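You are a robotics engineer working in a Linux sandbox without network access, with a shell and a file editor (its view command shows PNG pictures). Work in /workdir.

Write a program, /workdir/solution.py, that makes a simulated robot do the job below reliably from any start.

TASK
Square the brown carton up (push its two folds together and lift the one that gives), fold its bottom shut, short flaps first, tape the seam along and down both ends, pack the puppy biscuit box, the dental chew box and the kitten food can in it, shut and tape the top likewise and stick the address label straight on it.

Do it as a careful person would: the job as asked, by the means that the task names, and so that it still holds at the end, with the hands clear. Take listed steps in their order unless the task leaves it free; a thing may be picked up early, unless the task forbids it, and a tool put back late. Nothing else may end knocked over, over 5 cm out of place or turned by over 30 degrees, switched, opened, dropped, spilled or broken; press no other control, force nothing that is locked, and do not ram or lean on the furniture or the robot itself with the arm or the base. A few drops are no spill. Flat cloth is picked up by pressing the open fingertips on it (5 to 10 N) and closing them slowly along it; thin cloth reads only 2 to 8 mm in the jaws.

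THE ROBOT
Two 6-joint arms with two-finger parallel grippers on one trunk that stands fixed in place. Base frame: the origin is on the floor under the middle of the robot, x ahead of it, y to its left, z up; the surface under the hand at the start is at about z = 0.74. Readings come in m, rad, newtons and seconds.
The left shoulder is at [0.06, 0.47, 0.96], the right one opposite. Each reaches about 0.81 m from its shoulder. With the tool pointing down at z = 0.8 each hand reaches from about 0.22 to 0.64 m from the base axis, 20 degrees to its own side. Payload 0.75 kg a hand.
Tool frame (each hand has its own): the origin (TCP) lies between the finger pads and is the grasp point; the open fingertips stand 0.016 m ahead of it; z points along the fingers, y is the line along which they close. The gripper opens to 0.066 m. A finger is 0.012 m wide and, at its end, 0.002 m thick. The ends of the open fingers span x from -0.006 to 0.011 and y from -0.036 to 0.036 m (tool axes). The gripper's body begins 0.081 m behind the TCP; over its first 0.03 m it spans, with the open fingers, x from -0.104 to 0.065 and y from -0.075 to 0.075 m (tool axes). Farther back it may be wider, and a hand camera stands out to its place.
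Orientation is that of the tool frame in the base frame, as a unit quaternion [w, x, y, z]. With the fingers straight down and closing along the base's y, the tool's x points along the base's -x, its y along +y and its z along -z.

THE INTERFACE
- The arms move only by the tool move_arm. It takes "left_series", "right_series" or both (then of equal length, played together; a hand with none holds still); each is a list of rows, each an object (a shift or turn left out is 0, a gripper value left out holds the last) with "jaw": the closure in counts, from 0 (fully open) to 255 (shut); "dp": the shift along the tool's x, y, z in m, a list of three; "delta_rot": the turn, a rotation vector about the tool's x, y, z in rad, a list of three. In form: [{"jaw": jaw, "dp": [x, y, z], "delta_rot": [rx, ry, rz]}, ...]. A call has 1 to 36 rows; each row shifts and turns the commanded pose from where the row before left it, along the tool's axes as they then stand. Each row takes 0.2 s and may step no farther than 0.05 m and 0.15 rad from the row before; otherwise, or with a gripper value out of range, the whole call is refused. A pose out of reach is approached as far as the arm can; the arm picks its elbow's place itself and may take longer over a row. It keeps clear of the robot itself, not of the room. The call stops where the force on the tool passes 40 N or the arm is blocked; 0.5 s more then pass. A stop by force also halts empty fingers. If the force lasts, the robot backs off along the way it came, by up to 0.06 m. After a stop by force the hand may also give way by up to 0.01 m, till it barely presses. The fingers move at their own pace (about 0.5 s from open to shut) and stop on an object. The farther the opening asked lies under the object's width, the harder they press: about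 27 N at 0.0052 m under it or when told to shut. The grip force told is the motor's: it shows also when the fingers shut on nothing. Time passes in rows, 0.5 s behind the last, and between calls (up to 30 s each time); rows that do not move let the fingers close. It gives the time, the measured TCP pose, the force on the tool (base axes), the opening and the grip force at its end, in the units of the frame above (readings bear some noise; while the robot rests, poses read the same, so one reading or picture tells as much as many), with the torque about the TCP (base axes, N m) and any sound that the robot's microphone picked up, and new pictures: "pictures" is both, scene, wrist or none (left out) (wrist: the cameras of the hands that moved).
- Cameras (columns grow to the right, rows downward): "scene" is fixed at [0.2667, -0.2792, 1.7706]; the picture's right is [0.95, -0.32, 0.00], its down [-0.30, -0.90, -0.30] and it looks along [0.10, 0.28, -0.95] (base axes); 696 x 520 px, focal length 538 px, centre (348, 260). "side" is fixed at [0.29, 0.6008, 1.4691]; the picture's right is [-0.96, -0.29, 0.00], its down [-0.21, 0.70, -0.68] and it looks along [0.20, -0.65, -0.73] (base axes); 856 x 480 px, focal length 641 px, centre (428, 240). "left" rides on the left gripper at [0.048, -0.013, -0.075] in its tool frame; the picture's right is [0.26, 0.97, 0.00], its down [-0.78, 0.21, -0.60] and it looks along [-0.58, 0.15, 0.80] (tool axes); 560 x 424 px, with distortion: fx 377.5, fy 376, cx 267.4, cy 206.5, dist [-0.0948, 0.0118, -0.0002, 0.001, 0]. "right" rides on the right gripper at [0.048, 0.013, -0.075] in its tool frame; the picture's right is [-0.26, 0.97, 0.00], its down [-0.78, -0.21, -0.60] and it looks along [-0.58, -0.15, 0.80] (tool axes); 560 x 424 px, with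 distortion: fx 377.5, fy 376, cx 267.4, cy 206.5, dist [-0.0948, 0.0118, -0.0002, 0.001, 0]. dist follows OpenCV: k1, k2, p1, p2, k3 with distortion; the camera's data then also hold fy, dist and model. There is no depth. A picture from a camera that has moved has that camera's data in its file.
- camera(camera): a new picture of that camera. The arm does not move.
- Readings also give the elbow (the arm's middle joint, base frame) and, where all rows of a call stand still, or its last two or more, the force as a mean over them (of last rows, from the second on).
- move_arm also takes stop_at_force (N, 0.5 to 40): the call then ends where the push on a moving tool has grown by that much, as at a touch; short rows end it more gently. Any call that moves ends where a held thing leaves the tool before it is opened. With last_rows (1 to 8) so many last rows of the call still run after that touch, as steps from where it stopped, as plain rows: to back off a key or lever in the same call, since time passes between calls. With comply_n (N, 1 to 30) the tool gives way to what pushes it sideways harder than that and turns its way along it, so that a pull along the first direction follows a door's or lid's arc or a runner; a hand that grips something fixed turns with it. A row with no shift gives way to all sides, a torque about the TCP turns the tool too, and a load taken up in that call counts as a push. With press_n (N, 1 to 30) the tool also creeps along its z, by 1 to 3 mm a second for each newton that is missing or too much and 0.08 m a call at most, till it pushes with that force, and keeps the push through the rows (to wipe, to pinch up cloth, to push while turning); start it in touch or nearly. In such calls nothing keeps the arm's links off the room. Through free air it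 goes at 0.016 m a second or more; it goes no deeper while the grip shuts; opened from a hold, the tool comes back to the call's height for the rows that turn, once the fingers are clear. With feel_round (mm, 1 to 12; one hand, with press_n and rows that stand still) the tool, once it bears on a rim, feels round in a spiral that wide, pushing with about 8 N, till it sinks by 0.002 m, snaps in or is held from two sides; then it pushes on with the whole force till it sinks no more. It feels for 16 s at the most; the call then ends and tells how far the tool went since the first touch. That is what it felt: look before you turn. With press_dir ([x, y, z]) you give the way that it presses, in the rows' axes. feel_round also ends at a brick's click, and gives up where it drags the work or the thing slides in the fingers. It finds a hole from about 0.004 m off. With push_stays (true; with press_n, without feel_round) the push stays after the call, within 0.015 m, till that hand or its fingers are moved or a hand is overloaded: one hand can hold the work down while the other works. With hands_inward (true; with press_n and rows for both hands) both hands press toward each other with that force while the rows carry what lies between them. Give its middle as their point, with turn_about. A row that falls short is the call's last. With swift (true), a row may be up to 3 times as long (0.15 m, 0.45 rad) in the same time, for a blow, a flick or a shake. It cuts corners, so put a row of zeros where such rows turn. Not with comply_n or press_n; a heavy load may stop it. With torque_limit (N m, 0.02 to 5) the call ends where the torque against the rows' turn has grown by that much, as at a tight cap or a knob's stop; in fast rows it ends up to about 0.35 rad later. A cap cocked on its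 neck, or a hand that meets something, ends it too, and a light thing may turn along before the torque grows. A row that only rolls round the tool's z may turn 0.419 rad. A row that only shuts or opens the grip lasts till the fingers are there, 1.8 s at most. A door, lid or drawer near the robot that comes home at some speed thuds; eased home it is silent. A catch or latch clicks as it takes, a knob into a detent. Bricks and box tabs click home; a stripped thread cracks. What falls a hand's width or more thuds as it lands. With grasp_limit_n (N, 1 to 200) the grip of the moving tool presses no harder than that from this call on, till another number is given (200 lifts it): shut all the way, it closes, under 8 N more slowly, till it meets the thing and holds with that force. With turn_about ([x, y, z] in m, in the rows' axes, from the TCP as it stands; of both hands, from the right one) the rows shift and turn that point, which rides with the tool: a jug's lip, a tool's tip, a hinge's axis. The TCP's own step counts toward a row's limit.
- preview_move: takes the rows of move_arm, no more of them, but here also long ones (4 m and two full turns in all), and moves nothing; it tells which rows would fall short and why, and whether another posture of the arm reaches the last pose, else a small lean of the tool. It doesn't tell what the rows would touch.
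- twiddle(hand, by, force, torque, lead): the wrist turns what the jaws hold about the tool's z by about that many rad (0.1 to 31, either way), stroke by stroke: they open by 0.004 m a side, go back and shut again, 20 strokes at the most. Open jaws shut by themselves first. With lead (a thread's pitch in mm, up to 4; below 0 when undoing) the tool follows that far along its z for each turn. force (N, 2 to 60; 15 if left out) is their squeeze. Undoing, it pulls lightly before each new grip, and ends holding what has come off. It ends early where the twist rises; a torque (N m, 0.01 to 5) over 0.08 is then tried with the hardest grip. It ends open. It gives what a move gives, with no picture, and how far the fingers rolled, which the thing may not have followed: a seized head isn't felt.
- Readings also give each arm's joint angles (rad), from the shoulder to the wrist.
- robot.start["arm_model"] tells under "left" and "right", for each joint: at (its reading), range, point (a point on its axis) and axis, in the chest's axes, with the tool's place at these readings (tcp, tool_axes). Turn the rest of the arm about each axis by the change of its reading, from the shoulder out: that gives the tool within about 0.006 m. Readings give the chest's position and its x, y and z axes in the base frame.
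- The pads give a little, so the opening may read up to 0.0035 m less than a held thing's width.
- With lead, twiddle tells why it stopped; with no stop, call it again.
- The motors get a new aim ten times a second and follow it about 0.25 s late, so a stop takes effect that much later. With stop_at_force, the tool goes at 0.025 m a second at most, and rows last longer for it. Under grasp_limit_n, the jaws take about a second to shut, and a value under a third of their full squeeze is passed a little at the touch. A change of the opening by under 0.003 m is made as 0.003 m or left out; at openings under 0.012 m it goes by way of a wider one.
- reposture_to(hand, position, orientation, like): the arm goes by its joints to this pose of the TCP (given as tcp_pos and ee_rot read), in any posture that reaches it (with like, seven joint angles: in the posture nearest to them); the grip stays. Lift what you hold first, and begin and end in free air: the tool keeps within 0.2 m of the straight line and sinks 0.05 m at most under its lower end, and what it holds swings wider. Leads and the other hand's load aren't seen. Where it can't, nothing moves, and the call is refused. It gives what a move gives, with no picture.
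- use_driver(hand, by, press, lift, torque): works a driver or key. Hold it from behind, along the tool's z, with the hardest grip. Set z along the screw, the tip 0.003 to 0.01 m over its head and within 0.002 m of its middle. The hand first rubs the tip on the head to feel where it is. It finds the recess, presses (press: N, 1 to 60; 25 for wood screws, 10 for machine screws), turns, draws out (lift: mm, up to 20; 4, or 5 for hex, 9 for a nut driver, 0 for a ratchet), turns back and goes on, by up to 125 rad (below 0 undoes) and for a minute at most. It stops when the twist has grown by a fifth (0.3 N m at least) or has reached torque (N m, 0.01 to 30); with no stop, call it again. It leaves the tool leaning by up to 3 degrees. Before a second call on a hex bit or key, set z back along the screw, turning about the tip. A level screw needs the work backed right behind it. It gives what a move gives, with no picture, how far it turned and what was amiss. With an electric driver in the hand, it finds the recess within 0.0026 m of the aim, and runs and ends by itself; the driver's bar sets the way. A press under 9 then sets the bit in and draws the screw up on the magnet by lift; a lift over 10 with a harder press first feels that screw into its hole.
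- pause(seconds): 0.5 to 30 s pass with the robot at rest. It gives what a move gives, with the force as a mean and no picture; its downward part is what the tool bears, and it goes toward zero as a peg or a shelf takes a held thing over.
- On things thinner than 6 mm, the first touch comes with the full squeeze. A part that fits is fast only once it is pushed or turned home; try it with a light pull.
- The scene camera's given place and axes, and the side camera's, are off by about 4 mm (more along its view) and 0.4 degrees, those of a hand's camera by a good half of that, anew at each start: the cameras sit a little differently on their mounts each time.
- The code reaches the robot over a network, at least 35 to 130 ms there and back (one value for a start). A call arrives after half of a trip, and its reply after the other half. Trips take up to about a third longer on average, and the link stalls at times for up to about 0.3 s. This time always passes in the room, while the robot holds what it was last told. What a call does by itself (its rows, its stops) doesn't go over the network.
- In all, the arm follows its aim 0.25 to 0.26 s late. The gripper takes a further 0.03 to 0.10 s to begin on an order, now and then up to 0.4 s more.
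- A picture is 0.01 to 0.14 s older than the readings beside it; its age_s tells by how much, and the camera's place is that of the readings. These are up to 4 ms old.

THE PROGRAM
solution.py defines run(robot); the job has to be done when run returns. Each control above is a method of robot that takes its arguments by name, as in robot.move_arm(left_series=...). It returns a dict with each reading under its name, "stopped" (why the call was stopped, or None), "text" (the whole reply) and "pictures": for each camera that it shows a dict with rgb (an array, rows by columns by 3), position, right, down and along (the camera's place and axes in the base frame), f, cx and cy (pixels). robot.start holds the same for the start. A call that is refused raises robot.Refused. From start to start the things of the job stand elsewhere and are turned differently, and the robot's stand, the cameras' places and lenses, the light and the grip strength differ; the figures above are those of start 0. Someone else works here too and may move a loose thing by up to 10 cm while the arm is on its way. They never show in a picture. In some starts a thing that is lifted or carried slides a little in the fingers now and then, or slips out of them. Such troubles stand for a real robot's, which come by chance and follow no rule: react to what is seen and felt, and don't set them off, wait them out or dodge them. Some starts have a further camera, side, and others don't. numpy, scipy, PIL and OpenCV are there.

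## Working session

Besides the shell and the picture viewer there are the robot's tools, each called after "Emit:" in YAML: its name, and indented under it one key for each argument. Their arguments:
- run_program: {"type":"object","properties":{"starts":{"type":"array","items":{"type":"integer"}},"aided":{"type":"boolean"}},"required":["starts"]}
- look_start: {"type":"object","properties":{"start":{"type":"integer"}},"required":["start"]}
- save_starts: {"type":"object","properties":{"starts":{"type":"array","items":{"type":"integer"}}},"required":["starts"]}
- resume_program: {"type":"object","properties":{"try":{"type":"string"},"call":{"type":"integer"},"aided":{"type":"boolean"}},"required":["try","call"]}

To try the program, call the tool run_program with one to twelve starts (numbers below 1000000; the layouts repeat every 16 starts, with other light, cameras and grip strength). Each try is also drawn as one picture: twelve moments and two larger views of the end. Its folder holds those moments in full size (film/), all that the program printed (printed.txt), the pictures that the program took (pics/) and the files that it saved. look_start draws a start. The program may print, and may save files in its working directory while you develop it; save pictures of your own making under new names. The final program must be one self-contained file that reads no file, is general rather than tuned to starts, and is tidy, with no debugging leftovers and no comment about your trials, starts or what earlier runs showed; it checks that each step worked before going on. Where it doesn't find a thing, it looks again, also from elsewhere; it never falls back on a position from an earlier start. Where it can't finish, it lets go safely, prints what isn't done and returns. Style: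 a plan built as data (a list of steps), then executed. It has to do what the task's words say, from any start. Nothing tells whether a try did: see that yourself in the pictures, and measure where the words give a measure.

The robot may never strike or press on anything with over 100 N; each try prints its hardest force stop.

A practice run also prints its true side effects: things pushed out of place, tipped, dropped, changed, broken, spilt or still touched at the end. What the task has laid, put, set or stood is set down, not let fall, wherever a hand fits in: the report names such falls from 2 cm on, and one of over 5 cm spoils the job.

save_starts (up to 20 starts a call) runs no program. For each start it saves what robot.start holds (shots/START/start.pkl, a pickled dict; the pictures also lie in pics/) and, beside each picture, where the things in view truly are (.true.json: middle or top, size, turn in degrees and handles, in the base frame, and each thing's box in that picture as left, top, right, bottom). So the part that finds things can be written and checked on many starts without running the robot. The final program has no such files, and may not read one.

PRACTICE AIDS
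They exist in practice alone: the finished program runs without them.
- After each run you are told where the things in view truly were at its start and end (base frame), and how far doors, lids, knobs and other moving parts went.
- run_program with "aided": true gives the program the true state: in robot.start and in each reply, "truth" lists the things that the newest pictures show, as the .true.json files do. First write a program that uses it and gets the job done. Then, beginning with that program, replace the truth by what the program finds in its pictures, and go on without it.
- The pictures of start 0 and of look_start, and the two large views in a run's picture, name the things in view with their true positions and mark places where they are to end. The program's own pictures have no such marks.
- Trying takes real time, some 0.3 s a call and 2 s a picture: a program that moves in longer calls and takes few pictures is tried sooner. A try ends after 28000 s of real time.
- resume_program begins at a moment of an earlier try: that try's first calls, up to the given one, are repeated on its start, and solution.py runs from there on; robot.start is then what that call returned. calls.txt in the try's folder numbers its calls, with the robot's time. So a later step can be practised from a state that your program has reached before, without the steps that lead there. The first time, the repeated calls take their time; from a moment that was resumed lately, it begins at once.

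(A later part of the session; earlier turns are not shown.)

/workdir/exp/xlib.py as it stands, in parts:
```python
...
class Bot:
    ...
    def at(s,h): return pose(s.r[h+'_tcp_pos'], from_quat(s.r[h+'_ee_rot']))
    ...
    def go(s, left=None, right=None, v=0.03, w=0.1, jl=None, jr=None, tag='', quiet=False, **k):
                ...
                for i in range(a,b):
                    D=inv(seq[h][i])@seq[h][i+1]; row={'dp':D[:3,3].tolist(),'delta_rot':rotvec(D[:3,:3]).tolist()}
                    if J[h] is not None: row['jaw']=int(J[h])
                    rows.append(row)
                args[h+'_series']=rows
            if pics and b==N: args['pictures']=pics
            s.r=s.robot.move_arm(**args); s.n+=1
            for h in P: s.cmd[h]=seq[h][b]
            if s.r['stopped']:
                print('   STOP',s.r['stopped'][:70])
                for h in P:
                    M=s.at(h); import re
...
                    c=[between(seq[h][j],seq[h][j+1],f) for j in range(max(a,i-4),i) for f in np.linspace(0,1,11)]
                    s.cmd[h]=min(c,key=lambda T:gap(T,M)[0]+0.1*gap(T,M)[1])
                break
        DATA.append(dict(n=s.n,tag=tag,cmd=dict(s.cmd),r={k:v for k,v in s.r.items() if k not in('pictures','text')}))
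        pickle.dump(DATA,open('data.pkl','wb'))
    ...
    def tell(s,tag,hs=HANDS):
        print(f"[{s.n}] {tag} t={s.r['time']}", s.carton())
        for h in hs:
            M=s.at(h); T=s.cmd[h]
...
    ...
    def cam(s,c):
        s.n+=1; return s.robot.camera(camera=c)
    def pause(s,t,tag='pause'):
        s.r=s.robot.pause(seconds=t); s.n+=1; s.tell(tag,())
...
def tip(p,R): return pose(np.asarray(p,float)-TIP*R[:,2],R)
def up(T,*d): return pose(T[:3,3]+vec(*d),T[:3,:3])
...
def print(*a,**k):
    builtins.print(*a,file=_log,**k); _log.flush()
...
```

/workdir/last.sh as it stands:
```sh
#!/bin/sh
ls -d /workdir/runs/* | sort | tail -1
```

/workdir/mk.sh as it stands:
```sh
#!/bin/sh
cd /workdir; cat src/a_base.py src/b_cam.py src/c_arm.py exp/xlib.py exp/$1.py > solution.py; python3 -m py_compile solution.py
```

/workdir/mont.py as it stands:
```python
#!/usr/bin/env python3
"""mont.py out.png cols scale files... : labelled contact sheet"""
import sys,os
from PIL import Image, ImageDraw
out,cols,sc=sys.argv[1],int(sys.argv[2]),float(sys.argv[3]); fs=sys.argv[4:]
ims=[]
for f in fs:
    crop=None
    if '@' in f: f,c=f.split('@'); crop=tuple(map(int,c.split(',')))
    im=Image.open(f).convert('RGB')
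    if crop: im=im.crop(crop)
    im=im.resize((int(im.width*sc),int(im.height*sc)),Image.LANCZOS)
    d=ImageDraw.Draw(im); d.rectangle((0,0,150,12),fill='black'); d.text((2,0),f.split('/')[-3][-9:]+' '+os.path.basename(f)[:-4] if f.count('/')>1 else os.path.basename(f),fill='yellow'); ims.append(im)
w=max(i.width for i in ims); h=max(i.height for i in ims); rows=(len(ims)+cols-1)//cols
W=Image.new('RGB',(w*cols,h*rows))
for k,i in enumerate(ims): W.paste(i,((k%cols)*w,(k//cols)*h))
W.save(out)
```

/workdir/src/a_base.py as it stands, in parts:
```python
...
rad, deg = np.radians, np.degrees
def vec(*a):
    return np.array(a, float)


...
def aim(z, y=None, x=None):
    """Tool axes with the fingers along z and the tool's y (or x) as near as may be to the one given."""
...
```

View /workdir/v/m.png

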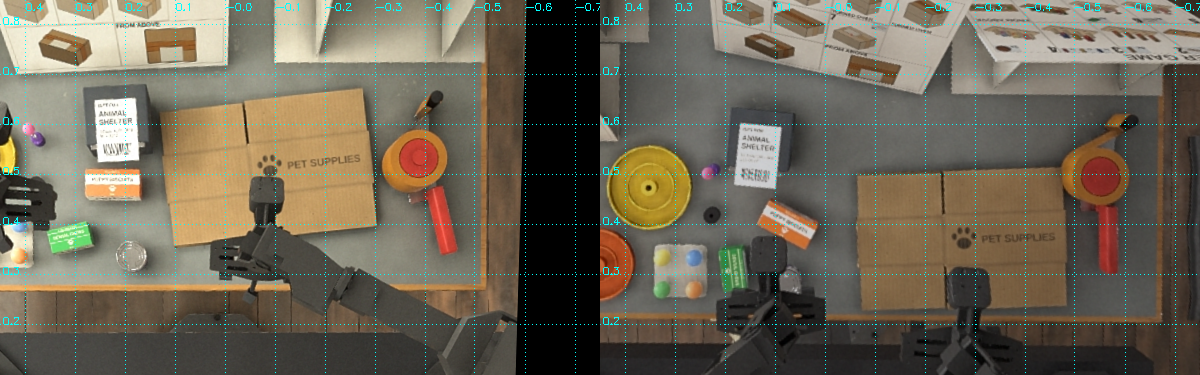

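```bash
cd /workdir; python3 - <<'EOF'
s=open('/workdir/exp/xlib.py').read()
s=s.replace("""            if s.r['stopped']:
""","""            for l in s.r['text'].split('\\n'):
                if ':' in l and not any(w in l.split(':')[0] for w in ('time','tcp_pos','ee_rot','wrist_force','moment','width','finger_force','joint angles','elbow','chest','allow a turn')): print('   TXT',l[:200])
            if s.r['stopped']:
""")
open('/workdir/exp/xlib.py','w').write(s)
EOF
cat > exp/e10.py <<'EOF'
def run(robot):
    b=Bot(robot)
    a=rad(28); RR=aim([math.sin(a),0,-math.cos(a)],y=Y); y0=-0.27
    RL=aim([0.1,-0.6,-1],x=Y)
    b.go(left=tip([0.46,-0.02,0.80],RL),jl=100,right=tip([0.31,y0,0.80],RR),jr=255,w=0.14,quiet=True)
    b.go(left=tip([0.46,-0.02,0.755],RL),right=tip([0.305,y0,0.752],RR),v=0.02,tag='low')
    b.go(left=up(b.cmd['left'],0,0,-0.04),v=0.004,stop_at_force=5,quiet=True)
    b.go(left=up(b.cmd['left'],0,0,-0.006),tag='pin')
    b.go(right=up(b.cmd['right'],0,0,-0.04),v=0.004,stop_at_force=4,tag='touch')
    b.go(right=up(b.cmd['right'],0.0,0,0.005),tag='lift')
    b.go(right=up(b.cmd['right'],0.04,0,0),v=0.004,stop_at_force=4,tag='edge')
    T0=b.cmd['right']
    for t in (10,25,45):
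        b.go(right=up(T0,0.004+0.085*(1-math.cos(rad(t)))+t*0.0002,0,0.08*math.sin(rad(t))),v=0.005,tag=f'arc {t}')
    b.cam('side')
    T1=b.cmd['right']
    b.go(right=up(T1,-0.05,0,0.03),v=0.01,tag='off'); b.pause(5)
    b.go(right=up(T0,-0.005,0,0.006),v=0.01,tag='back')
    b.go(right=up(T0,0.04,0,0.015),v=0.01,tag='in')
    b.go(right=up(T0,0.085,0,0.045),v=0.01,tag='in')
    b.go(right=up(T0,0.11,0,0.045),v=0.01,tag='in',pictures='scene')
    b.go(right=up(T0,0.0,0,0.045),v=0.01,tag='out'); b.pause(5); b.pause(20)
    b.cam('side')
EOF
./mk.sh e10
```

```text
(no output)
```

Emit:
run_program:
  starts: [0]
  aided: true

```text
start 0: the program ran to its end; ended at 61 s after 21 calls; force stops 0; side effects: wj carton left is still touched; picture: runs/011_start0/film.png
truly, at the start (base frame, m): brown carton middle [0.46, -0.113, 0.742], turned -90.0 degrees; puppy biscuit box middle [0.445, 0.137, 0.759], turned -86.0 degrees; brown carton inside top [0.415, -0.113, 0.828], turned -90.0 degrees; dental chew box middle [0.316, 0.192, 0.756], turned 68.0 degrees; kitten food can middle [0.369, 0.095, 0.759], turned -88.0 degrees; address label middle [0.575, 0.147, 0.815], turned -90.0 degrees; brown carton left bottom flap middle [0.37, -0.077, 0.749], turned to 0.0 degrees (shut 90.0, open 0.0); brown carton front bottom flap middle [0.366, -0.113, 0.742], turned to 0.0 degrees (shut 90.0, open 0.0); brown carton left wall middle [0.46, -0.077, 0.749], turned to 2.0 degrees (shut 90.0, open 0.0); orange ball middle [0.327, 0.301, 0.762], turned -90.0 degrees; brown carton back bottom flap middle [0.366, -0.282, 0.752], turned to 0.0 degrees (shut 90.0, open 0.0); blue ball middle [0.389, 0.301, 0.762], turned -90.0 degrees; brown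 carton back wall middle [0.46, -0.282, 0.752], turned to 178.0 degrees (shut 90.0, open 0.0); brown carton left top flap middle [0.55, -0.077, 0.749], turned to 0.0 degrees (shut 90.0, open 0.0); brown carton front top flap middle [0.554, -0.113, 0.742], turned to 0.0 degrees (shut 90.0, open 0.0); thumb nut middle [0.47, 0.27, 0.747], turned -90.0 degrees
truly, at the end (base frame, m): brown carton middle [0.47, -0.113, 0.742], turned -85.0 degrees; puppy biscuit box middle [0.445, 0.137, 0.759], turned -86.0 degrees; brown carton inside top [0.425, -0.117, 0.828], turned -85.0 degrees; dental chew box middle [0.316, 0.192, 0.756], turned 68.0 degrees; kitten food can middle [0.369, 0.095, 0.759], turned -88.0 degrees; address label middle [0.575, 0.147, 0.815], turned -90.0 degrees; brown carton left wall middle [0.467, -0.078, 0.749], turned to 2.0 degrees (shut 90.0, open 0.0); brown carton back bottom flap middle [0.39, -0.29, 0.752], turned to 0.0 degrees (shut 90.0, open 0.0); brown carton right bottom flap middle [0.397, -0.325, 0.745], turned to -0.0 degrees (shut 90.0, open 0.0); brown carton left bottom flap middle [0.377, -0.085, 0.749], turned to 0.0 degrees (shut 90.0, open 0.0); brown carton left top flap middle [0.557, -0.071, 0.749], turned to 0.0 degrees (shut 90.0, open 0.0); brown carton front bottom flap middle [0.376, -0.12, 0.742], turned to 0.0 degrees (shut 90.0, open 0.0); brown carton front top flap middle [0.563, -0.105, 0.742], turned to 0.0 degrees (shut 90.0, open 0.0); brown carton back wall middle [0.484, -0.282, 0.752], turned to 178.0 degrees (shut 90.0, open 0.0); label feeder middle [0.601, 0.147, 0.777], turned -90.0 degrees; brown carton back top flap middle [0.577, -0.275, 0.752], turned to 0.0 degrees (shut 90.0, open 0.0)
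truly, parts that move: brown carton left bottom flap turns from 90 (shut) to 0 (open) degrees: 0 at the start, 0 to 0 on the way, 0 at the end; brown carton front bottom flap turns from 90 (shut) to 0 (open) degrees: 0 at the start, 0 to 0 on the way, 0 at the end; brown carton left wall turns from 90 (shut) to 0 (open) degrees: 2 at the start, 2 to 2 on the way, 2 at the end; brown carton back bottom flap turns from 90 (shut) to 0 (open) degrees: 0 at the start, 0 to 0 on the way, 0 at the end; brown carton back wall turns from 90 (shut) to 0 (open) degrees: 178 at the start, 178 to 178 on the way, 178 at the end; brown carton left top flap turns from 90 (shut) to 0 (open) degrees: 0 at the start, 0 to 0 on the way, 0 at the end; brown carton front top flap turns from 90 (shut) to 0 (open) degrees: 0 at the start, 0 to 0 on the way, 0 at the end; brown carton back top flap turns from 90 (shut) to 0 (open) degrees: 0 at the start, 0 to 0 on the way, 0 at the end
```

```bash
cd /workdir; R=$(./last.sh); cat $R/log.txt | cut -c1-150 ;  ./mont.py v/m.png 3 0.55 $(ls $R/pics/0*.png | grep -v 000_ )
```

```text
[2] low t=4.2 C[0.46, -0.113, 0.742] yaw-90.0 tilt0 bw=178 lw=2 
      l p[ 0.456 -0.014  0.772] e[-3. -3.  3.] r[-0.   0.1 -0.2] F[-1.2, 1.5, 2.0] w0.0401
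      r p[ 0.301 -0.265  0.772] e[4. 5. 6.] r[ 1.3 -0.6 -0.3] F[0.0, 0.0, 0.4] w0.0
   TXT stopped in row 5 (left hand): the force on the tool changed by as much as was asked; the commanded pose now lies on the row's line, as far alon
   STOP stopped in row 5 (left hand): the force on the tool changed by as much
[4] pin t=6.6 C[0.461, -0.114, 0.742] yaw-90.0 tilt0 bw=178 lw=2 
      l p[ 0.457 -0.015  0.764] e[-2. -3.  6.] r[-0.1  0.2 -0.2] F[-1.0, 0.7, 2.9] w0.0401
   TXT stopped in row 6 (right hand): the force on the tool changed by as much as was asked; the commanded pose now lies on the row's line, as far alo
   STOP stopped in row 6 (right hand): the force on the tool changed by as muc
[5] touch t=8.3 C[0.461, -0.114, 0.742] yaw-90.0 tilt0 bw=178 lw=2 
      r p[ 0.3   -0.267  0.759] e[3. 3. 1.] r[ 0.7 -0.9 -0.1] F[1.4, 1.0, 2.7] w0.0
[6] lift t=9.2 C[0.461, -0.114, 0.742] yaw-90.0 tilt0 bw=178 lw=2 
      r p[ 0.299 -0.267  0.76 ] e[ 1.  3. -3.] r[ 0.5 -0.2 -0.1] F[-0.7, 0.2, -2.1] w0.0
[7] edge t=11.8 C[0.469, -0.113, 0.742] yaw-86.0 tilt0 bw=178 lw=2 
      r p[ 0.337 -0.266  0.765] e[-0.  4.  2.] r[ 1.  -0.6 -0.1] F[-2.0, -0.8, 0.9] w0.0
[8] arc 10 t=13.2 C[0.47, -0.113, 0.742] yaw-85.0 tilt0 bw=178 lw=2 
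      r p[ 0.343 -0.268  0.771] e[-2.  2. -6.] r[0.2 0.1 0.1] F[0.3, -0.4, -1.8] w0.0
[9] arc 25 t=14.8 C[0.47, -0.113, 0.742] yaw-85.0 tilt0 bw=178 lw=2 
      r p[ 0.351 -0.268  0.791] e[-3.  2. -6.] r[ 0.4  0.2 -0. ] F[-0.4, 0.3, -2.4] w0.0
[10] arc 45 t=16.9 C[0.47, -0.113, 0.742] yaw-85.0 tilt0 bw=178 lw=2 
      r p[ 0.371 -0.268  0.814] e[-4.  2. -6.] r[ 0.4  0.3 -0. ] F[-0.4, 0.0, -2.1] w0.0
[12] off t=18.8 C[0.47, -0.113, 0.742] yaw-85.0 tilt0 bw=178 lw=2 
      r p[ 0.33  -0.267  0.848] e[ 5.  3. -2.] r[ 1.  -0.4 -0.3] F[2.3, 0.7, -1.8] w0.0
[13] pause t=24.5 C[0.47, -0.113, 0.742] yaw-85.0 tilt0 bw=178 lw=2 
[14] back t=26.9 C[0.47, -0.113, 0.742] yaw-85.0 tilt0 bw=178 lw=2 
      r p[ 0.333 -0.265  0.771] e[1. 5. 2.] r[ 1.1 -0.6  0.3] F[-1.8, -0.8, 3.2] w0.0
[15] in t=28.5 C[0.47, -0.113, 0.742] yaw-85.0 tilt0 bw=178 lw=2 
      r p[ 0.377 -0.267  0.779] e[-0.  3.  1.] r[ 0.9 -0.4 -0. ] F[-2.8, -1.4, 0.8] w0.0
[16] in t=30.3 C[0.47, -0.113, 0.742] yaw-85.0 tilt0 bw=178 lw=2 
      r p[ 0.418 -0.267  0.8  ] e[-4.  3. -8.] r[0.4 0.6 0.1] F[-0.4, -0.7, -0.4] w0.0
[17] in t=31.6 C[0.47, -0.113, 0.742] yaw-85.0 tilt0 bw=178 lw=2 
      r p[ 0.446 -0.266  0.809] e[-2.  4.  1.] r[ 1.1 -0.2  0. ] F[-3.0, -0.9, -0.1] w0.0
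[18] out t=34.5 C[0.47, -0.113, 0.742] yaw-85.0 tilt0 bw=178 lw=2 
      r p[ 0.341 -0.264  0.807] e[ 4.  6. -1.] r[ 0.8 -0.4 -0. ] F[1.3, 1.6, -1.8] w0.0
[19] pause t=40.1 C[0.47, -0.113, 0.742] yaw-85.0 tilt0 bw=178 lw=2 
[20] pause t=60.7 C[0.47, -0.113, 0.742] yaw-85.0 tilt0 bw=178 lw=2 
```

View /workdir/v/m.png

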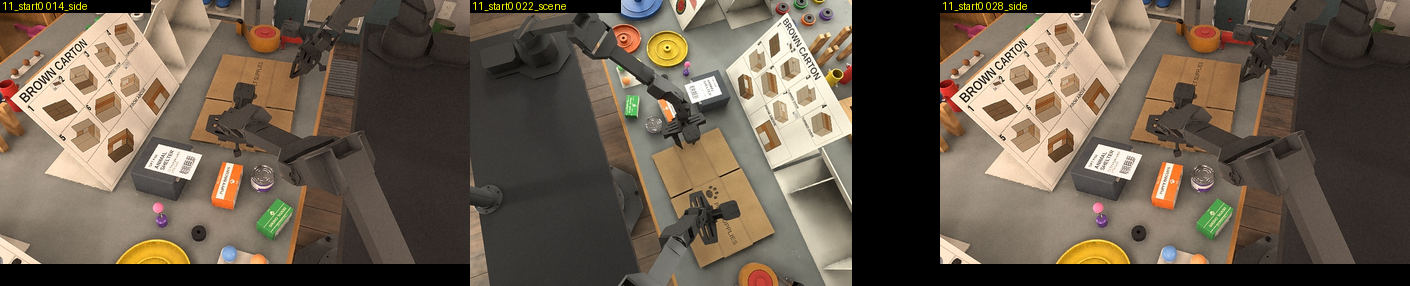

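```bash
cd /workdir; ls; ls runs; cat mk.sh; cat src/a_base.py src/b_cam.py src/c_arm.py
```

```text
__pycache__
exp
last.sh
mk.sh
mont.py
pics
runs
shots
solution.py
src
start0
v
002_start0
003_start0
004_start0
005_start0
006_start0
007_start0
008_start0
009_start0
010_start0
011_start0
#!/bin/sh
cd /workdir; cat src/a_base.py src/b_cam.py src/c_arm.py exp/xlib.py exp/$1.py > solution.py; python3 -m py_compile solution.py
import math
import numpy as np
import cv2
from scipy.spatial.transform import Rotation
from scipy.optimize import least_squares

X, Y, Z = np.eye(3)
HANDS = ("left", "right")
rad, deg = np.radians, np.degrees


def vec(*a):
    return np.array(a, float)


def unit(v):
    v = np.asarray(v, float)
    return v / np.linalg.norm(v)


def rot(v):
    """Rotation matrix of a rotation vector."""
    return cv2.Rodrigues(np.asarray(v, float))[0]


def rotvec(R):
    return Rotation.from_matrix(R).as_rotvec()


def from_quat(q):
    return Rotation.from_quat([q[1], q[2], q[3], q[0]]).as_matrix()


def to_quat(R):
    x, y, z, w = Rotation.from_matrix(R).as_quat()
    return [float(w), float(x), float(y), float(z)]


def pose(p=(0, 0, 0), R=None):
    T = np.eye(4)
    T[:3, 3] = p
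    if R is not None:
        T[:3, :3] = R
    return T


def inv(T):
    return pose(-T[:3, :3].T @ T[:3, 3], T[:3, :3].T)


def apply(T, pts):
    return np.asarray(pts, float) @ T[:3, :3].T + T[:3, 3]


def aim(z, y=None, x=None):
    """Tool axes with the fingers along z and the tool's y (or x) as near as may be to the one given."""
    z = unit(z)
    if y is not None:
        x = unit(np.cross(y, z))
    else:
        x = unit(np.asarray(x, float) - z * np.dot(x, z))
    return np.column_stack([x, np.cross(z, x), z])


def between(A, B, s):
    return pose(A[:3, 3] + s * (B[:3, 3] - A[:3, 3]), A[:3, :3] @ rot(s * rotvec(A[:3, :3].T @ B[:3, :3])))


def gap(A, B):
    return np.linalg.norm(B[:3, 3] - A[:3, 3]), np.linalg.norm(rotvec(A[:3, :3].T @ B[:3, :3]))


def wrap(a, period=2 * math.pi):
    return (a + period / 2) % period - period / 2


class View:
    """A picture with its camera: T is the camera's pose (right, down, along) in the base frame."""

    def __init__(self, data):
        self.rgb = np.asarray(data["rgb"], np.uint8) if "rgb" in data else None
        u, _, vt = np.linalg.svd(np.column_stack([data["right"], data["down"], data["along"]]))
        self.T = pose(data["position"], u @ vt)
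        self.f = vec(data["f"], data.get("fy", data["f"]))
        self.c = vec(data["cx"], data["cy"])
        self.dist = np.asarray(data.get("dist", np.zeros(5)), float)

    def project(self, pts, T=None):
        T = self.T if T is None else T
        q = (np.asarray(pts, float) - T[:3, 3]) @ T[:3, :3]
        n = q[..., :2] / np.maximum(q[..., 2:], 1e-3)
        r2 = np.minimum((n * n).sum(-1, keepdims=True), 2.0)
        return n * (1 + self.dist[0] * r2 + self.dist[1] * r2 * r2) * self.f + self.c

    def rays(self, px, T=None):
        T = self.T if T is None else T
        d = (np.asarray(px, float) - self.c) / self.f
        n = d
        for _ in range(6):
            r2 = (n * n).sum(-1, keepdims=True)
            n = d / (1 + self.dist[0] * r2 + self.dist[1] * r2 * r2)
        return np.concatenate([n, np.ones(n.shape[:-1] + (1,))], -1) @ T[:3, :3].T

    def on_level(self, px, z, T=None):
        T = self.T if T is None else T
        d = self.rays(px, T)
        return T[:3, 3] + d * ((z - T[2, 3]) / d[..., 2:])


SHOULDER = {"left": vec(0.06, 0.47, 0.96), "right": vec(0.06, -0.47, 0.96)}
MIRROR = {"left": vec(-1, 1, 1, -1, 1, -1), "right": np.ones(6)}
UPPER, UPPER_BEND, FORE, HAND = 0.3059, 0.1974, 0.3, 0.1998
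LIMITS = np.array([[-3.05, 3.05], [-1.81, 1.22], [0.035, 3.1], [-3.05, 3.05], [-1.83, 2.19], [-3.05, 3.05]])


def rz(a):
    c, s = math.cos(a), math.sin(a)
    return np.array([[c, -s, 0], [s, c, 0], [0, 0, 1.0]])


def ry(a):
    c, s = math.cos(a), math.sin(a)
    return np.array([[c, 0, s], [0, 1.0, 0], [-s, 0, c]])


def rx(a):
    c, s = math.cos(a), math.sin(a)
    return np.array([[1.0, 0, 0], [0, c, -s], [0, s, c]])


def forward(hand, q):
    """Tool pose, elbow and wrist for six joint angles (counted as on the right arm)."""
    elbow = SHOULDER[hand] + UPPER * (rz(q[0]) @ ry(q[1] + UPPER_BEND))[:, 2]
    R = rz(q[0]) @ ry(q[1] + q[2])
    wrist = elbow + FORE * R[:, 2]
    R = R @ rz(q[3]) @ ry(q[4]) @ rz(q[5])
    return pose(wrist + HAND * R[:, 2], R), elbow, wrist


def postures(hand, T):
    """The elbow-up joint angles that give a tool pose: none, or one for each way of bending the wrist."""
    w = T[:3, 3] - HAND * T[:3, 2] - SHOULDER[hand]
    d = np.linalg.norm(w)
    if not 0.1 < d < UPPER + FORE - 0.001:
        return []
    q0 = math.atan2(w[1], w[0])
    lean = math.atan2(math.hypot(w[0], w[1]), w[2]) - math.acos((UPPER ** 2 + d * d - FORE ** 2) / (2 * UPPER * d))
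    q1 = lean - UPPER_BEND
    q2 = math.acos((d * d - UPPER ** 2 - FORE ** 2) / (2 * UPPER * FORE)) + UPPER_BEND
    M = (rz(q0) @ ry(q1 + q2)).T @ T[:3, :3]
    a, b, c = math.atan2(M[1, 2], M[0, 2]), math.acos(np.clip(M[2, 2], -1, 1)), math.atan2(M[2, 1], -M[2, 0])
    return [vec(q0, q1, q2, a, b, c), vec(q0, q1, q2, wrap(a + math.pi), -b, wrap(c + math.pi))]


def slack(q):
    """How far the joints are from their nearest limit."""
    return float(min((q - LIMITS[:, 0]).min(), (LIMITS[:, 1] - q).min()))
```

```bash
cd /workdir; cat exp/xlib.py; cat exp/e10.py; cat shots/0/pics/000_scene.true.json
```

```text
np.set_printoptions(suppress=True, precision=3, linewidth=200)
import pickle
DATA=[]
class Bot:
    def __init__(s, robot, cmd=None):
        s.robot=robot; s.r=robot.start; s.cmd={h:s.at(h) for h in HANDS}; s.n=0
        if cmd: s.cmd.update(cmd)
    def at(s,h): return pose(s.r[h+'_tcp_pos'], from_quat(s.r[h+'_ee_rot']))
    def q(s,h): return np.array(s.r[h+'_joint angles'])[[0,1,3,4,5,6]]*MIRROR[h]
    def go(s, left=None, right=None, v=0.03, w=0.1, jl=None, jr=None, tag='', quiet=False, **k):
        P={h:([p] if isinstance(p,np.ndarray) else list(p)) for h,p in (('left',left),('right',right)) if p is not None}
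        J={'left':jl,'right':jr}
        for h in HANDS:
            if J[h] is not None and h not in P: P[h]=[s.cmd[h]]
        m=max(len(p) for p in P.values())
        for h in P: P[h]=[s.cmd[h]]+P[h]+[P[h][-1]]*(m-len(P[h]))
        seq={h:[s.cmd[h]] for h in P}
        for i in range(m):
            n=max(1,max(int(np.ceil(max(gap(P[h][i],P[h][i+1])[0]/v,gap(P[h][i],P[h][i+1])[1]/w)-1e-6)) for h in P))
            for h in P: seq[h]+=[between(P[h][i],P[h][i+1],j/n) for j in range(1,n+1)]
        N=len(next(iter(seq.values())))-1
        for h in P:
            for T in seq[h][1:]:
                if not postures(h,T): print('   !! out of reach',h,T[:3,3]); break
        pics=k.pop('pictures',None)
        for a in range(0,N,36):
            args=dict(k); b=min(a+36,N)
            for h in P:
                rows=[]
                for i in range(a,b):
                    D=inv(seq[h][i])@seq[h][i+1]; row={'dp':D[:3,3].tolist(),'delta_rot':rotvec(D[:3,:3]).tolist()}
                    if J[h] is not None: row['jaw']=int(J[h])
                    rows.append(row)
                args[h+'_series']=rows
            if pics and b==N: args['pictures']=pics
            s.r=s.robot.move_arm(**args); s.n+=1
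            for h in P: s.cmd[h]=seq[h][b]
            for l in s.r['text'].split('\n'):
                if ':' in l and not any(w in l.split(':')[0] for w in ('time','tcp_pos','ee_rot','wrist_force','moment','width','finger_force','joint angles','elbow','chest','allow a turn')): print('   TXT',l[:200])
            if s.r['stopped']:
                print('   STOP',s.r['stopped'][:70])
                for h in P:
                    M=s.at(h); import re
                    m=re.search(r'row (\d+)',s.r['stopped']); i=a+int(m.group(1)) if m else b
                    c=[between(seq[h][j],seq[h][j+1],f) for j in range(max(a,i-4),i) for f in np.linspace(0,1,11)]
                    s.cmd[h]=min(c,key=lambda T:gap(T,M)[0]+0.1*gap(T,M)[1])
                break
        DATA.append(dict(n=s.n,tag=tag,cmd=dict(s.cmd),r={k:v for k,v in s.r.items() if k not in('pictures','text')}))
        pickle.dump(DATA,open('data.pkl','wb'))
        if not quiet: s.tell(tag,P)
        return s.r
    def tell(s,tag,hs=HANDS):
        print(f"[{s.n}] {tag} t={s.r['time']}", s.carton())
        for h in hs:
            M=s.at(h); T=s.cmd[h]
            print(f"      {h[0]} p{M[:3,3]} e{np.round(1000*(M[:3,3]-T[:3,3]))} r{np.round(deg(rotvec(M[:3,:3]@T[:3,:3].T)),1)} F{s.r[h+'_wrist_force']} w{s.r[h+'_width']}")
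    def truth(s): return {t['name']:t for t in s.r.get('truth',[])}
    def carton(s):
        T=s.truth(); o=''
        if 'brown carton' in T: c=T['brown carton']; o=f"C{c['centre']} yaw{c['yaw']} tilt{c['tilt']} "
        for n,t in sorted(T.items()):
            if n.startswith('brown carton') and 'now' in t and ('wall' in n or abs(t['now'])>1.5): o+=''.join(w[0] for w in n.split()[2:])+f"={t['now']:.0f} "
        return o
    def cam(s,c):
        s.n+=1; return s.robot.camera(camera=c)
    def pause(s,t,tag='pause'):
        s.r=s.robot.pause(seconds=t); s.n+=1; s.tell(tag,())
    def jgo(s,h,T,flip=False,tag='',**k):
        "joint-space move played as rows"
        q0=s.q(h); c=postures(h,s.cmd[h])
        if c: q0=min(c,key=lambda q:np.abs(q-q0).sum())
        q1=min([q for q in postures(h,T) if slack(q)>0],key=lambda q:np.abs(q-q0).sum())
        n=int(np.abs(q1-q0).max()/0.1)+1
        return s.go(**{h:[forward(h,q0+(q1-q0)*i/n)[0] for i in range(1,n)]+[T]},v=0.049,w=0.149,tag=tag,**k)
TIP=0.016
def tip(p,R): return pose(np.asarray(p,float)-TIP*R[:,2],R)
def up(T,*d): return pose(T[:3,3]+vec(*d),T[:3,:3])
DOWN=aim(-Z,y=Y)
import builtins
_log=open('log.txt','w')
def print(*a,**k):
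    builtins.print(*a,file=_log,**k); _log.flush()
def mount(h):
    s=1 if h=='left' else -1
    u,_,vt=np.linalg.svd(np.array([[0.2588*s,0.9659,0],[-0.776,0.208*s,-0.596],[-0.5757,0.1543*s,0.803]]).T)
    return pose([0.048,-0.013*s,-0.075],u@vt)
def look(h,eye,at,q0,n=24):
    "tool pose that puts the camera at eye, looking at `at` (a little above the picture's middle)"
    best=None
    for a in np.arange(n)*2*np.pi/n:
        R=aim(np.asarray(at,float)-eye,x=[0.01,1,0.02])@rz(a)
        T=pose(eye,R)@inv(mount(h))
        for q in postures(h,T):
            c=np.abs(q-q0).sum()+(100 if slack(q)<0.05 else 0)
            if best is None or c<best[0]: best=(c,T)
    return best[1]
def preview(b,h,Ts):
    rows=[]; prev=b.cmd[h]
    for T in Ts:
        D=inv(prev)@T; prev=T; rows.append({'dp':D[:3,3].tolist(),'delta_rot':rotvec(D[:3,:3]).tolist()})
    return b.robot.preview_move(**{h+'_series':rows})
def run(robot):
    b=Bot(robot)
    a=rad(28); RR=aim([math.sin(a),0,-math.cos(a)],y=Y); y0=-0.27
    RL=aim([0.1,-0.6,-1],x=Y)
    b.go(left=tip([0.46,-0.02,0.80],RL),jl=100,right=tip([0.31,y0,0.80],RR),jr=255,w=0.14,quiet=True)
    b.go(left=tip([0.46,-0.02,0.755],RL),right=tip([0.305,y0,0.752],RR),v=0.02,tag='low')
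    b.go(left=up(b.cmd['left'],0,0,-0.04),v=0.004,stop_at_force=5,quiet=True)
    b.go(left=up(b.cmd['left'],0,0,-0.006),tag='pin')
    b.go(right=up(b.cmd['right'],0,0,-0.04),v=0.004,stop_at_force=4,tag='touch')
    b.go(right=up(b.cmd['right'],0.0,0,0.005),tag='lift')
    b.go(right=up(b.cmd['right'],0.04,0,0),v=0.004,stop_at_force=4,tag='edge')
    T0=b.cmd['right']
    for t in (10,25,45):
        b.go(right=up(T0,0.004+0.085*(1-math.cos(rad(t)))+t*0.0002,0,0.08*math.sin(rad(t))),v=0.005,tag=f'arc {t}')
    b.cam('side')
    T1=b.cmd['right']
    b.go(right=up(T1,-0.05,0,0.03),v=0.01,tag='off'); b.pause(5)
    b.go(right=up(T0,-0.005,0,0.006),v=0.01,tag='back')
    b.go(right=up(T0,0.04,0,0.015),v=0.01,tag='in')
    b.go(right=up(T0,0.085,0,0.045),v=0.01,tag='in')
    b.go(right=up(T0,0.11,0,0.045),v=0.01,tag='in',pictures='scene')
    b.go(right=up(T0,0.0,0,0.045),v=0.01,tag='out'); b.pause(5); b.pause(20)
    b.cam('side')
{"time_s": 0.0, "things": [{"name": "brown carton", "centre": [0.46, -0.113, 0.742], "size": [0.24, 0.101, 0.004], "yaw": -90.0, "tilt": 0, "foot_top_z": [0.74, 0.743]}, {"name": "puppy biscuit box", "centre": [0.445, 0.137, 0.759], "size": [0.105, 0.052, 0.038], "yaw": -86.0, "tilt": 0, "foot_top_z": [0.74, 0.778], "box": [342, 169, 386, 228]}, {"name": "brown carton inside", "top": [0.415, -0.113, 0.828], "size": [0.228, 0.158], "yaw": -90.0}, {"name": "dental chew box", "centre": [0.316, 0.192, 0.756], "size": [0.08, 0.045, 0.032], "yaw": 68.0, "tilt": 0, "foot_top_z": [0.74, 0.772], "box": [282, 173, 308, 216]}, {"name": "kitten food can", "centre": [0.369, 0.095, 0.759], "size": [0.056, 0.056, 0.038], "yaw": -88.0, "tilt": 0, "foot_top_z": [0.74, 0.778], "box": [320, 211, 348, 241]}, {"name": "address label", "centre": [0.575, 0.147, 0.815],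 "size": [0.076, 0.114, 0.0], "yaw": -90.0, "tilt": 0, "foot_top_z": [0.814, 0.816], "box": [391, 138, 459, 188]}, {"name": "brown carton left bottom flap", "centre": [0.37, -0.077, 0.749], "handles": [[0.335, -0.105, 0.75]], "moves": "turns", "axis": [0.0, -1.0, 0.03], "pivot": [0.413, -0.077, 0.749], "now": 0.0, "shut_open": [90.0, 0.0], "box": [348, 287, 399, 356]}, {"name": "brown carton front bottom flap", "centre": [0.366, -0.113, 0.742], "handles": [[0.331, -0.074, 0.742]], "moves": "turns", "axis": [0.0, 1.0, 0.0], "pivot": [0.409, -0.113, 0.742], "now": 0.0, "shut_open": [90.0, 0.0], "box": [345, 330, 398, 392]}, {"name": "brown carton left wall", "centre": [0.46, -0.077, 0.749], "moves": "turns", "axis": [-1.0, 0.0, 0.0], "pivot": [0.46, -0.162, 0.75], "now": 2.0, "shut_open": [90.0, 0.0], "box": [384, 269, 446, 343]}, {"name": "orange ball", "centre": [0.327, 0.301, 0.762], "size": [0.032, 0.032, 0.032], "yaw": -90.0, "tilt": 0, "foot_top_z": [0.746, 0.778], "box": [277, 139, 290, 155]}, {"name": "brown carton back bottom flap", "centre": [0.366, -0.282, 0.752], "handles": [[0.331, -0.321, 0.752]], "moves": "turns", "axis": [0.0, -1.0, 0.0], "pivot": [0.409, -0.282, 0.752], "now": 0.0, "shut_open": [90.0, 0.0], "box": [356, 345, 445, 488]}, {"name": "blue ball", "centre": [0.389, 0.301, 0.762], "size": [0.032, 0.032, 0.032], "yaw": -90.0, "tilt": 0, "foot_top_z": [0.746, 0.778]}, {"name": "brown carton back wall", "centre": [0.46, -0.282, 0.752], "moves": "turns", "axis": [-1.0, 0.0, 0.0], "pivot": [0.46, -0.402, 0.75], "now": 178.0, "shut_open": [90.0, 0.0], "box": [398, 326, 499, 473]}, {"name": "brown carton left top flap", "centre": [0.55, -0.077, 0.749], "handles": [[0.585, -0.077, 0.749]], "moves": "turns", "axis": [0.0, 1.0, -0.03], "pivot": [0.507, -0.077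, 0.749], "now": 0.0, "shut_open": [90.0, 0.0], "box": [424, 237, 487, 326]}, {"name": "brown carton front top flap", "centre": [0.554, -0.113, 0.742], "handles": [[0.589, -0.113, 0.742]], "moves": "turns", "axis": [0.0, -1.0, 0.0], "pivot": [0.511, -0.113, 0.742], "now": 0.0, "shut_open": [90.0, 0.0], "box": [446, 237, 488, 328]}, {"name": "thumb nut", "centre": [0.47, 0.27, 0.747], "size": [0.032, 0.032, 0.014], "yaw": -90.0, "tilt": 0, "foot_top_z": [0.74, 0.754], "box": [346, 135, 362, 152]}]}
```

View /workdir/start0/pics/000_scene.png

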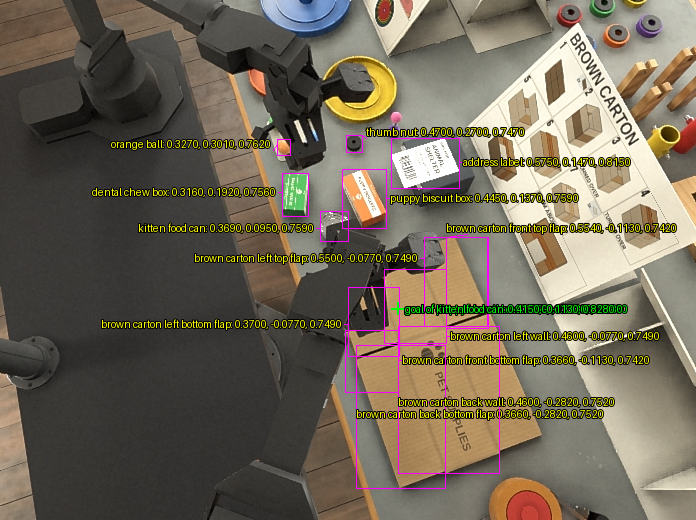

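View /workdir/start0/pics/000_side.png

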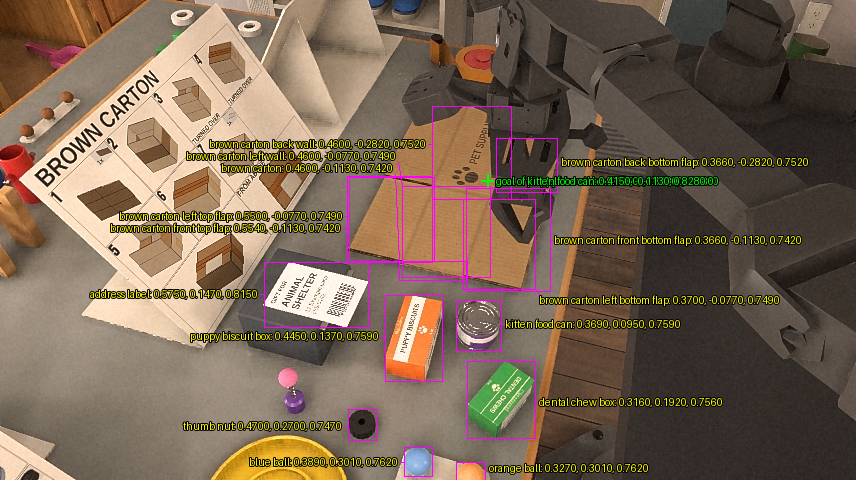

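```bash
cd /workdir; cat > exp/e11.py <<'EOF'
def settle(b,h,T,axes=(1,1,1),tol=0.0012,n=5):
    for i in range(n):
        e=(T[:3,3]-b.at(h)[:3,3])*vec(*axes)
        if np.abs(e).max()<tol: break
        b.go(**{h:up(b.cmd[h],*np.clip(e,-0.008,0.008))},quiet=True)
    b.tell(f'settled {i}',(h,))
def run(robot):
    b=Bot(robot)
    RL=aim([0.38,-0.5,-1],y=X); RR=aim([0,0.1,-1],y=Y); y0=-0.09
    b.go(left=tip([0.305,y0,0.80],RL),jl=255,right=tip([0.42,-0.42,0.82],RR),jr=255,w=0.14)
    b.go(left=tip([0.305,y0,0.755],RL),right=tip([0.42,-0.42,0.76],RR),v=0.02,quiet=True)
    b.go(left=up(b.cmd['left'],0,0,-0.04),v=0.004,stop_at_force=4,tag='ltouch')
    z0=b.at('left')[2,3]; T=b.at('left')
    b.go(right=up(b.cmd['right'],0,0,-0.04),v=0.004,stop_at_force=4,tag='rtouch')
    zr=b.at('right')[2,3]; TR=b.at('right')
    b.go(left=up(b.cmd['left'],0,0,0.01),right=up(b.cmd['right'],0,0,0.007),tag='lift')
    settle(b,'left',up(T,0,0,0.0065),(0,0,1))
    for k in range(3):
        b.go(left=up(b.cmd['left'],0.011,0,0),v=0.004,quiet=True)
        settle(b,'left',up(T,0,0,0.0065),(0,0,1))
    b.go(left=up(b.cmd['left'],0,0,-0.025),v=0.004,tag='pin',pictures='wrist')
    b.cam('side')
    b.go(right=up(b.cmd['right'],0,0.04,0),v=0.004,stop_at_force=4,tag='fold')
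    T0=b.cmd['right']
    for t in (8,16,30,45):
        b.go(right=up(T0,0,0.004+0.17*(1-math.cos(rad(t))),0.17*(math.sin(rad(t))-0.035)),v=0.008,tag=f'arc {t}')
    b.cam('side'); b.cam('scene')
EOF
./mk.sh e11
```

```text
(no output)
```

Emit:
run_program:
  starts: [0]
  aided: true

```text
start 0: the program ran to its end; ended at 28 s after 22 calls; force stops 0; side effects: wj carton front bottom is still touched; picture: runs/012_start0/film.png
truly, at the start (base frame, m): brown carton middle [0.46, -0.113, 0.742], turned -90.0 degrees; puppy biscuit box middle [0.445, 0.137, 0.759], turned -86.0 degrees; brown carton inside top [0.415, -0.113, 0.828], turned -90.0 degrees; dental chew box middle [0.316, 0.192, 0.756], turned 68.0 degrees; kitten food can middle [0.369, 0.095, 0.759], turned -88.0 degrees; address label middle [0.575, 0.147, 0.815], turned -90.0 degrees; brown carton left bottom flap middle [0.37, -0.077, 0.749], turned to 0.0 degrees (shut 90.0, open 0.0); brown carton front bottom flap middle [0.366, -0.113, 0.742], turned to 0.0 degrees (shut 90.0, open 0.0); brown carton left wall middle [0.46, -0.077, 0.749], turned to 2.0 degrees (shut 90.0, open 0.0); orange ball middle [0.327, 0.301, 0.762], turned -90.0 degrees; brown carton back bottom flap middle [0.366, -0.282, 0.752], turned to 0.0 degrees (shut 90.0, open 0.0); blue ball middle [0.389, 0.301, 0.762], turned -90.0 degrees; brown carton back wall middle [0.46, -0.282, 0.752], turned to 178.0 degrees (shut 90.0, open 0.0); brown carton left top flap middle [0.55, -0.077, 0.749], turned to 0.0 degrees (shut 90.0, open 0.0); brown carton front top flap middle [0.554, -0.113, 0.742], turned to 0.0 degrees (shut 90.0, open 0.0); thumb nut middle [0.47, 0.27, 0.747], turned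 -90.0 degrees
truly, at the end (base frame, m): brown carton middle [0.481, -0.123, 0.742], turned -95.0 degrees; puppy biscuit box middle [0.445, 0.137, 0.759], turned -86.0 degrees; brown carton inside top [0.436, -0.119, 0.829], turned -95.0 degrees; dental chew box middle [0.316, 0.192, 0.756], turned 68.0 degrees; kitten food can middle [0.369, 0.095, 0.759], turned -88.0 degrees; address label middle [0.575, 0.147, 0.815], turned -90.0 degrees; brown carton left bottom flap middle [0.395, -0.08, 0.748], turned to 0.3 degrees (shut 90.0, open 0.0); brown carton front bottom flap middle [0.387, -0.114, 0.742], turned to -0.0 degrees (shut 90.0, open 0.0); brown carton left wall middle [0.484, -0.088, 0.749], turned to 2.0 degrees (shut 90.0, open 0.0); brown carton back wall middle [0.465, -0.292, 0.752], turned to 178.0 degrees (shut 90.0, open 0.0); brown carton back bottom flap middle [0.371, -0.283, 0.752], turned to 0.0 degrees (shut 90.0, open 0.0); brown carton back top flap middle [0.558, -0.301, 0.752], turned to 0.0 degrees (shut 90.0, open 0.0); red tape gun middle [0.474, -0.515, 0.769], turned 5.0 degrees; brown carton left top flap middle [0.574, -0.097, 0.749], turned to 0.0 degrees (shut 90.0, open 0.0); brown carton front top flap middle [0.574, -0.132, 0.742], turned to 0.0 degrees (shut 90.0, open 0.0); label feeder middle [0.601, 0.147, 0.777], turned -90.0 degrees
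truly, parts that move: brown carton left bottom flap turns from 90 (shut) to 0 (open) degrees: 0 at the start, 0 to 0.3 on the way, 0.3 at the end; brown carton front bottom flap turns from 90 (shut) to 0 (open) degrees: 0 at the start, 0 to 0 on the way, -0 at the end; brown carton left wall turns from 90 (shut) to 0 (open) degrees: 2 at the start, 2 to 2 on the way, 2 at the end; brown carton back bottom flap turns from 90 (shut) to 0 (open) degrees: 0 at the start, 0 to 0 on the way, 0 at the end; brown carton back wall turns from 90 (shut) to 0 (open) degrees: 178 at the start, 178 to 178 on the way, 178 at the end; brown carton left top flap turns from 90 (shut) to 0 (open) degrees: 0 at the start, 0 to 0 on the way, 0 at the end; brown carton front top flap turns from 90 (shut) to 0 (open) degrees: 0 at the start, 0 to 0 on the way, 0 at the end; brown carton back top flap turns from 90 (shut) to 0 (open) degrees: 0 at the start, 0 to 0 on the way, 0 at the end
```

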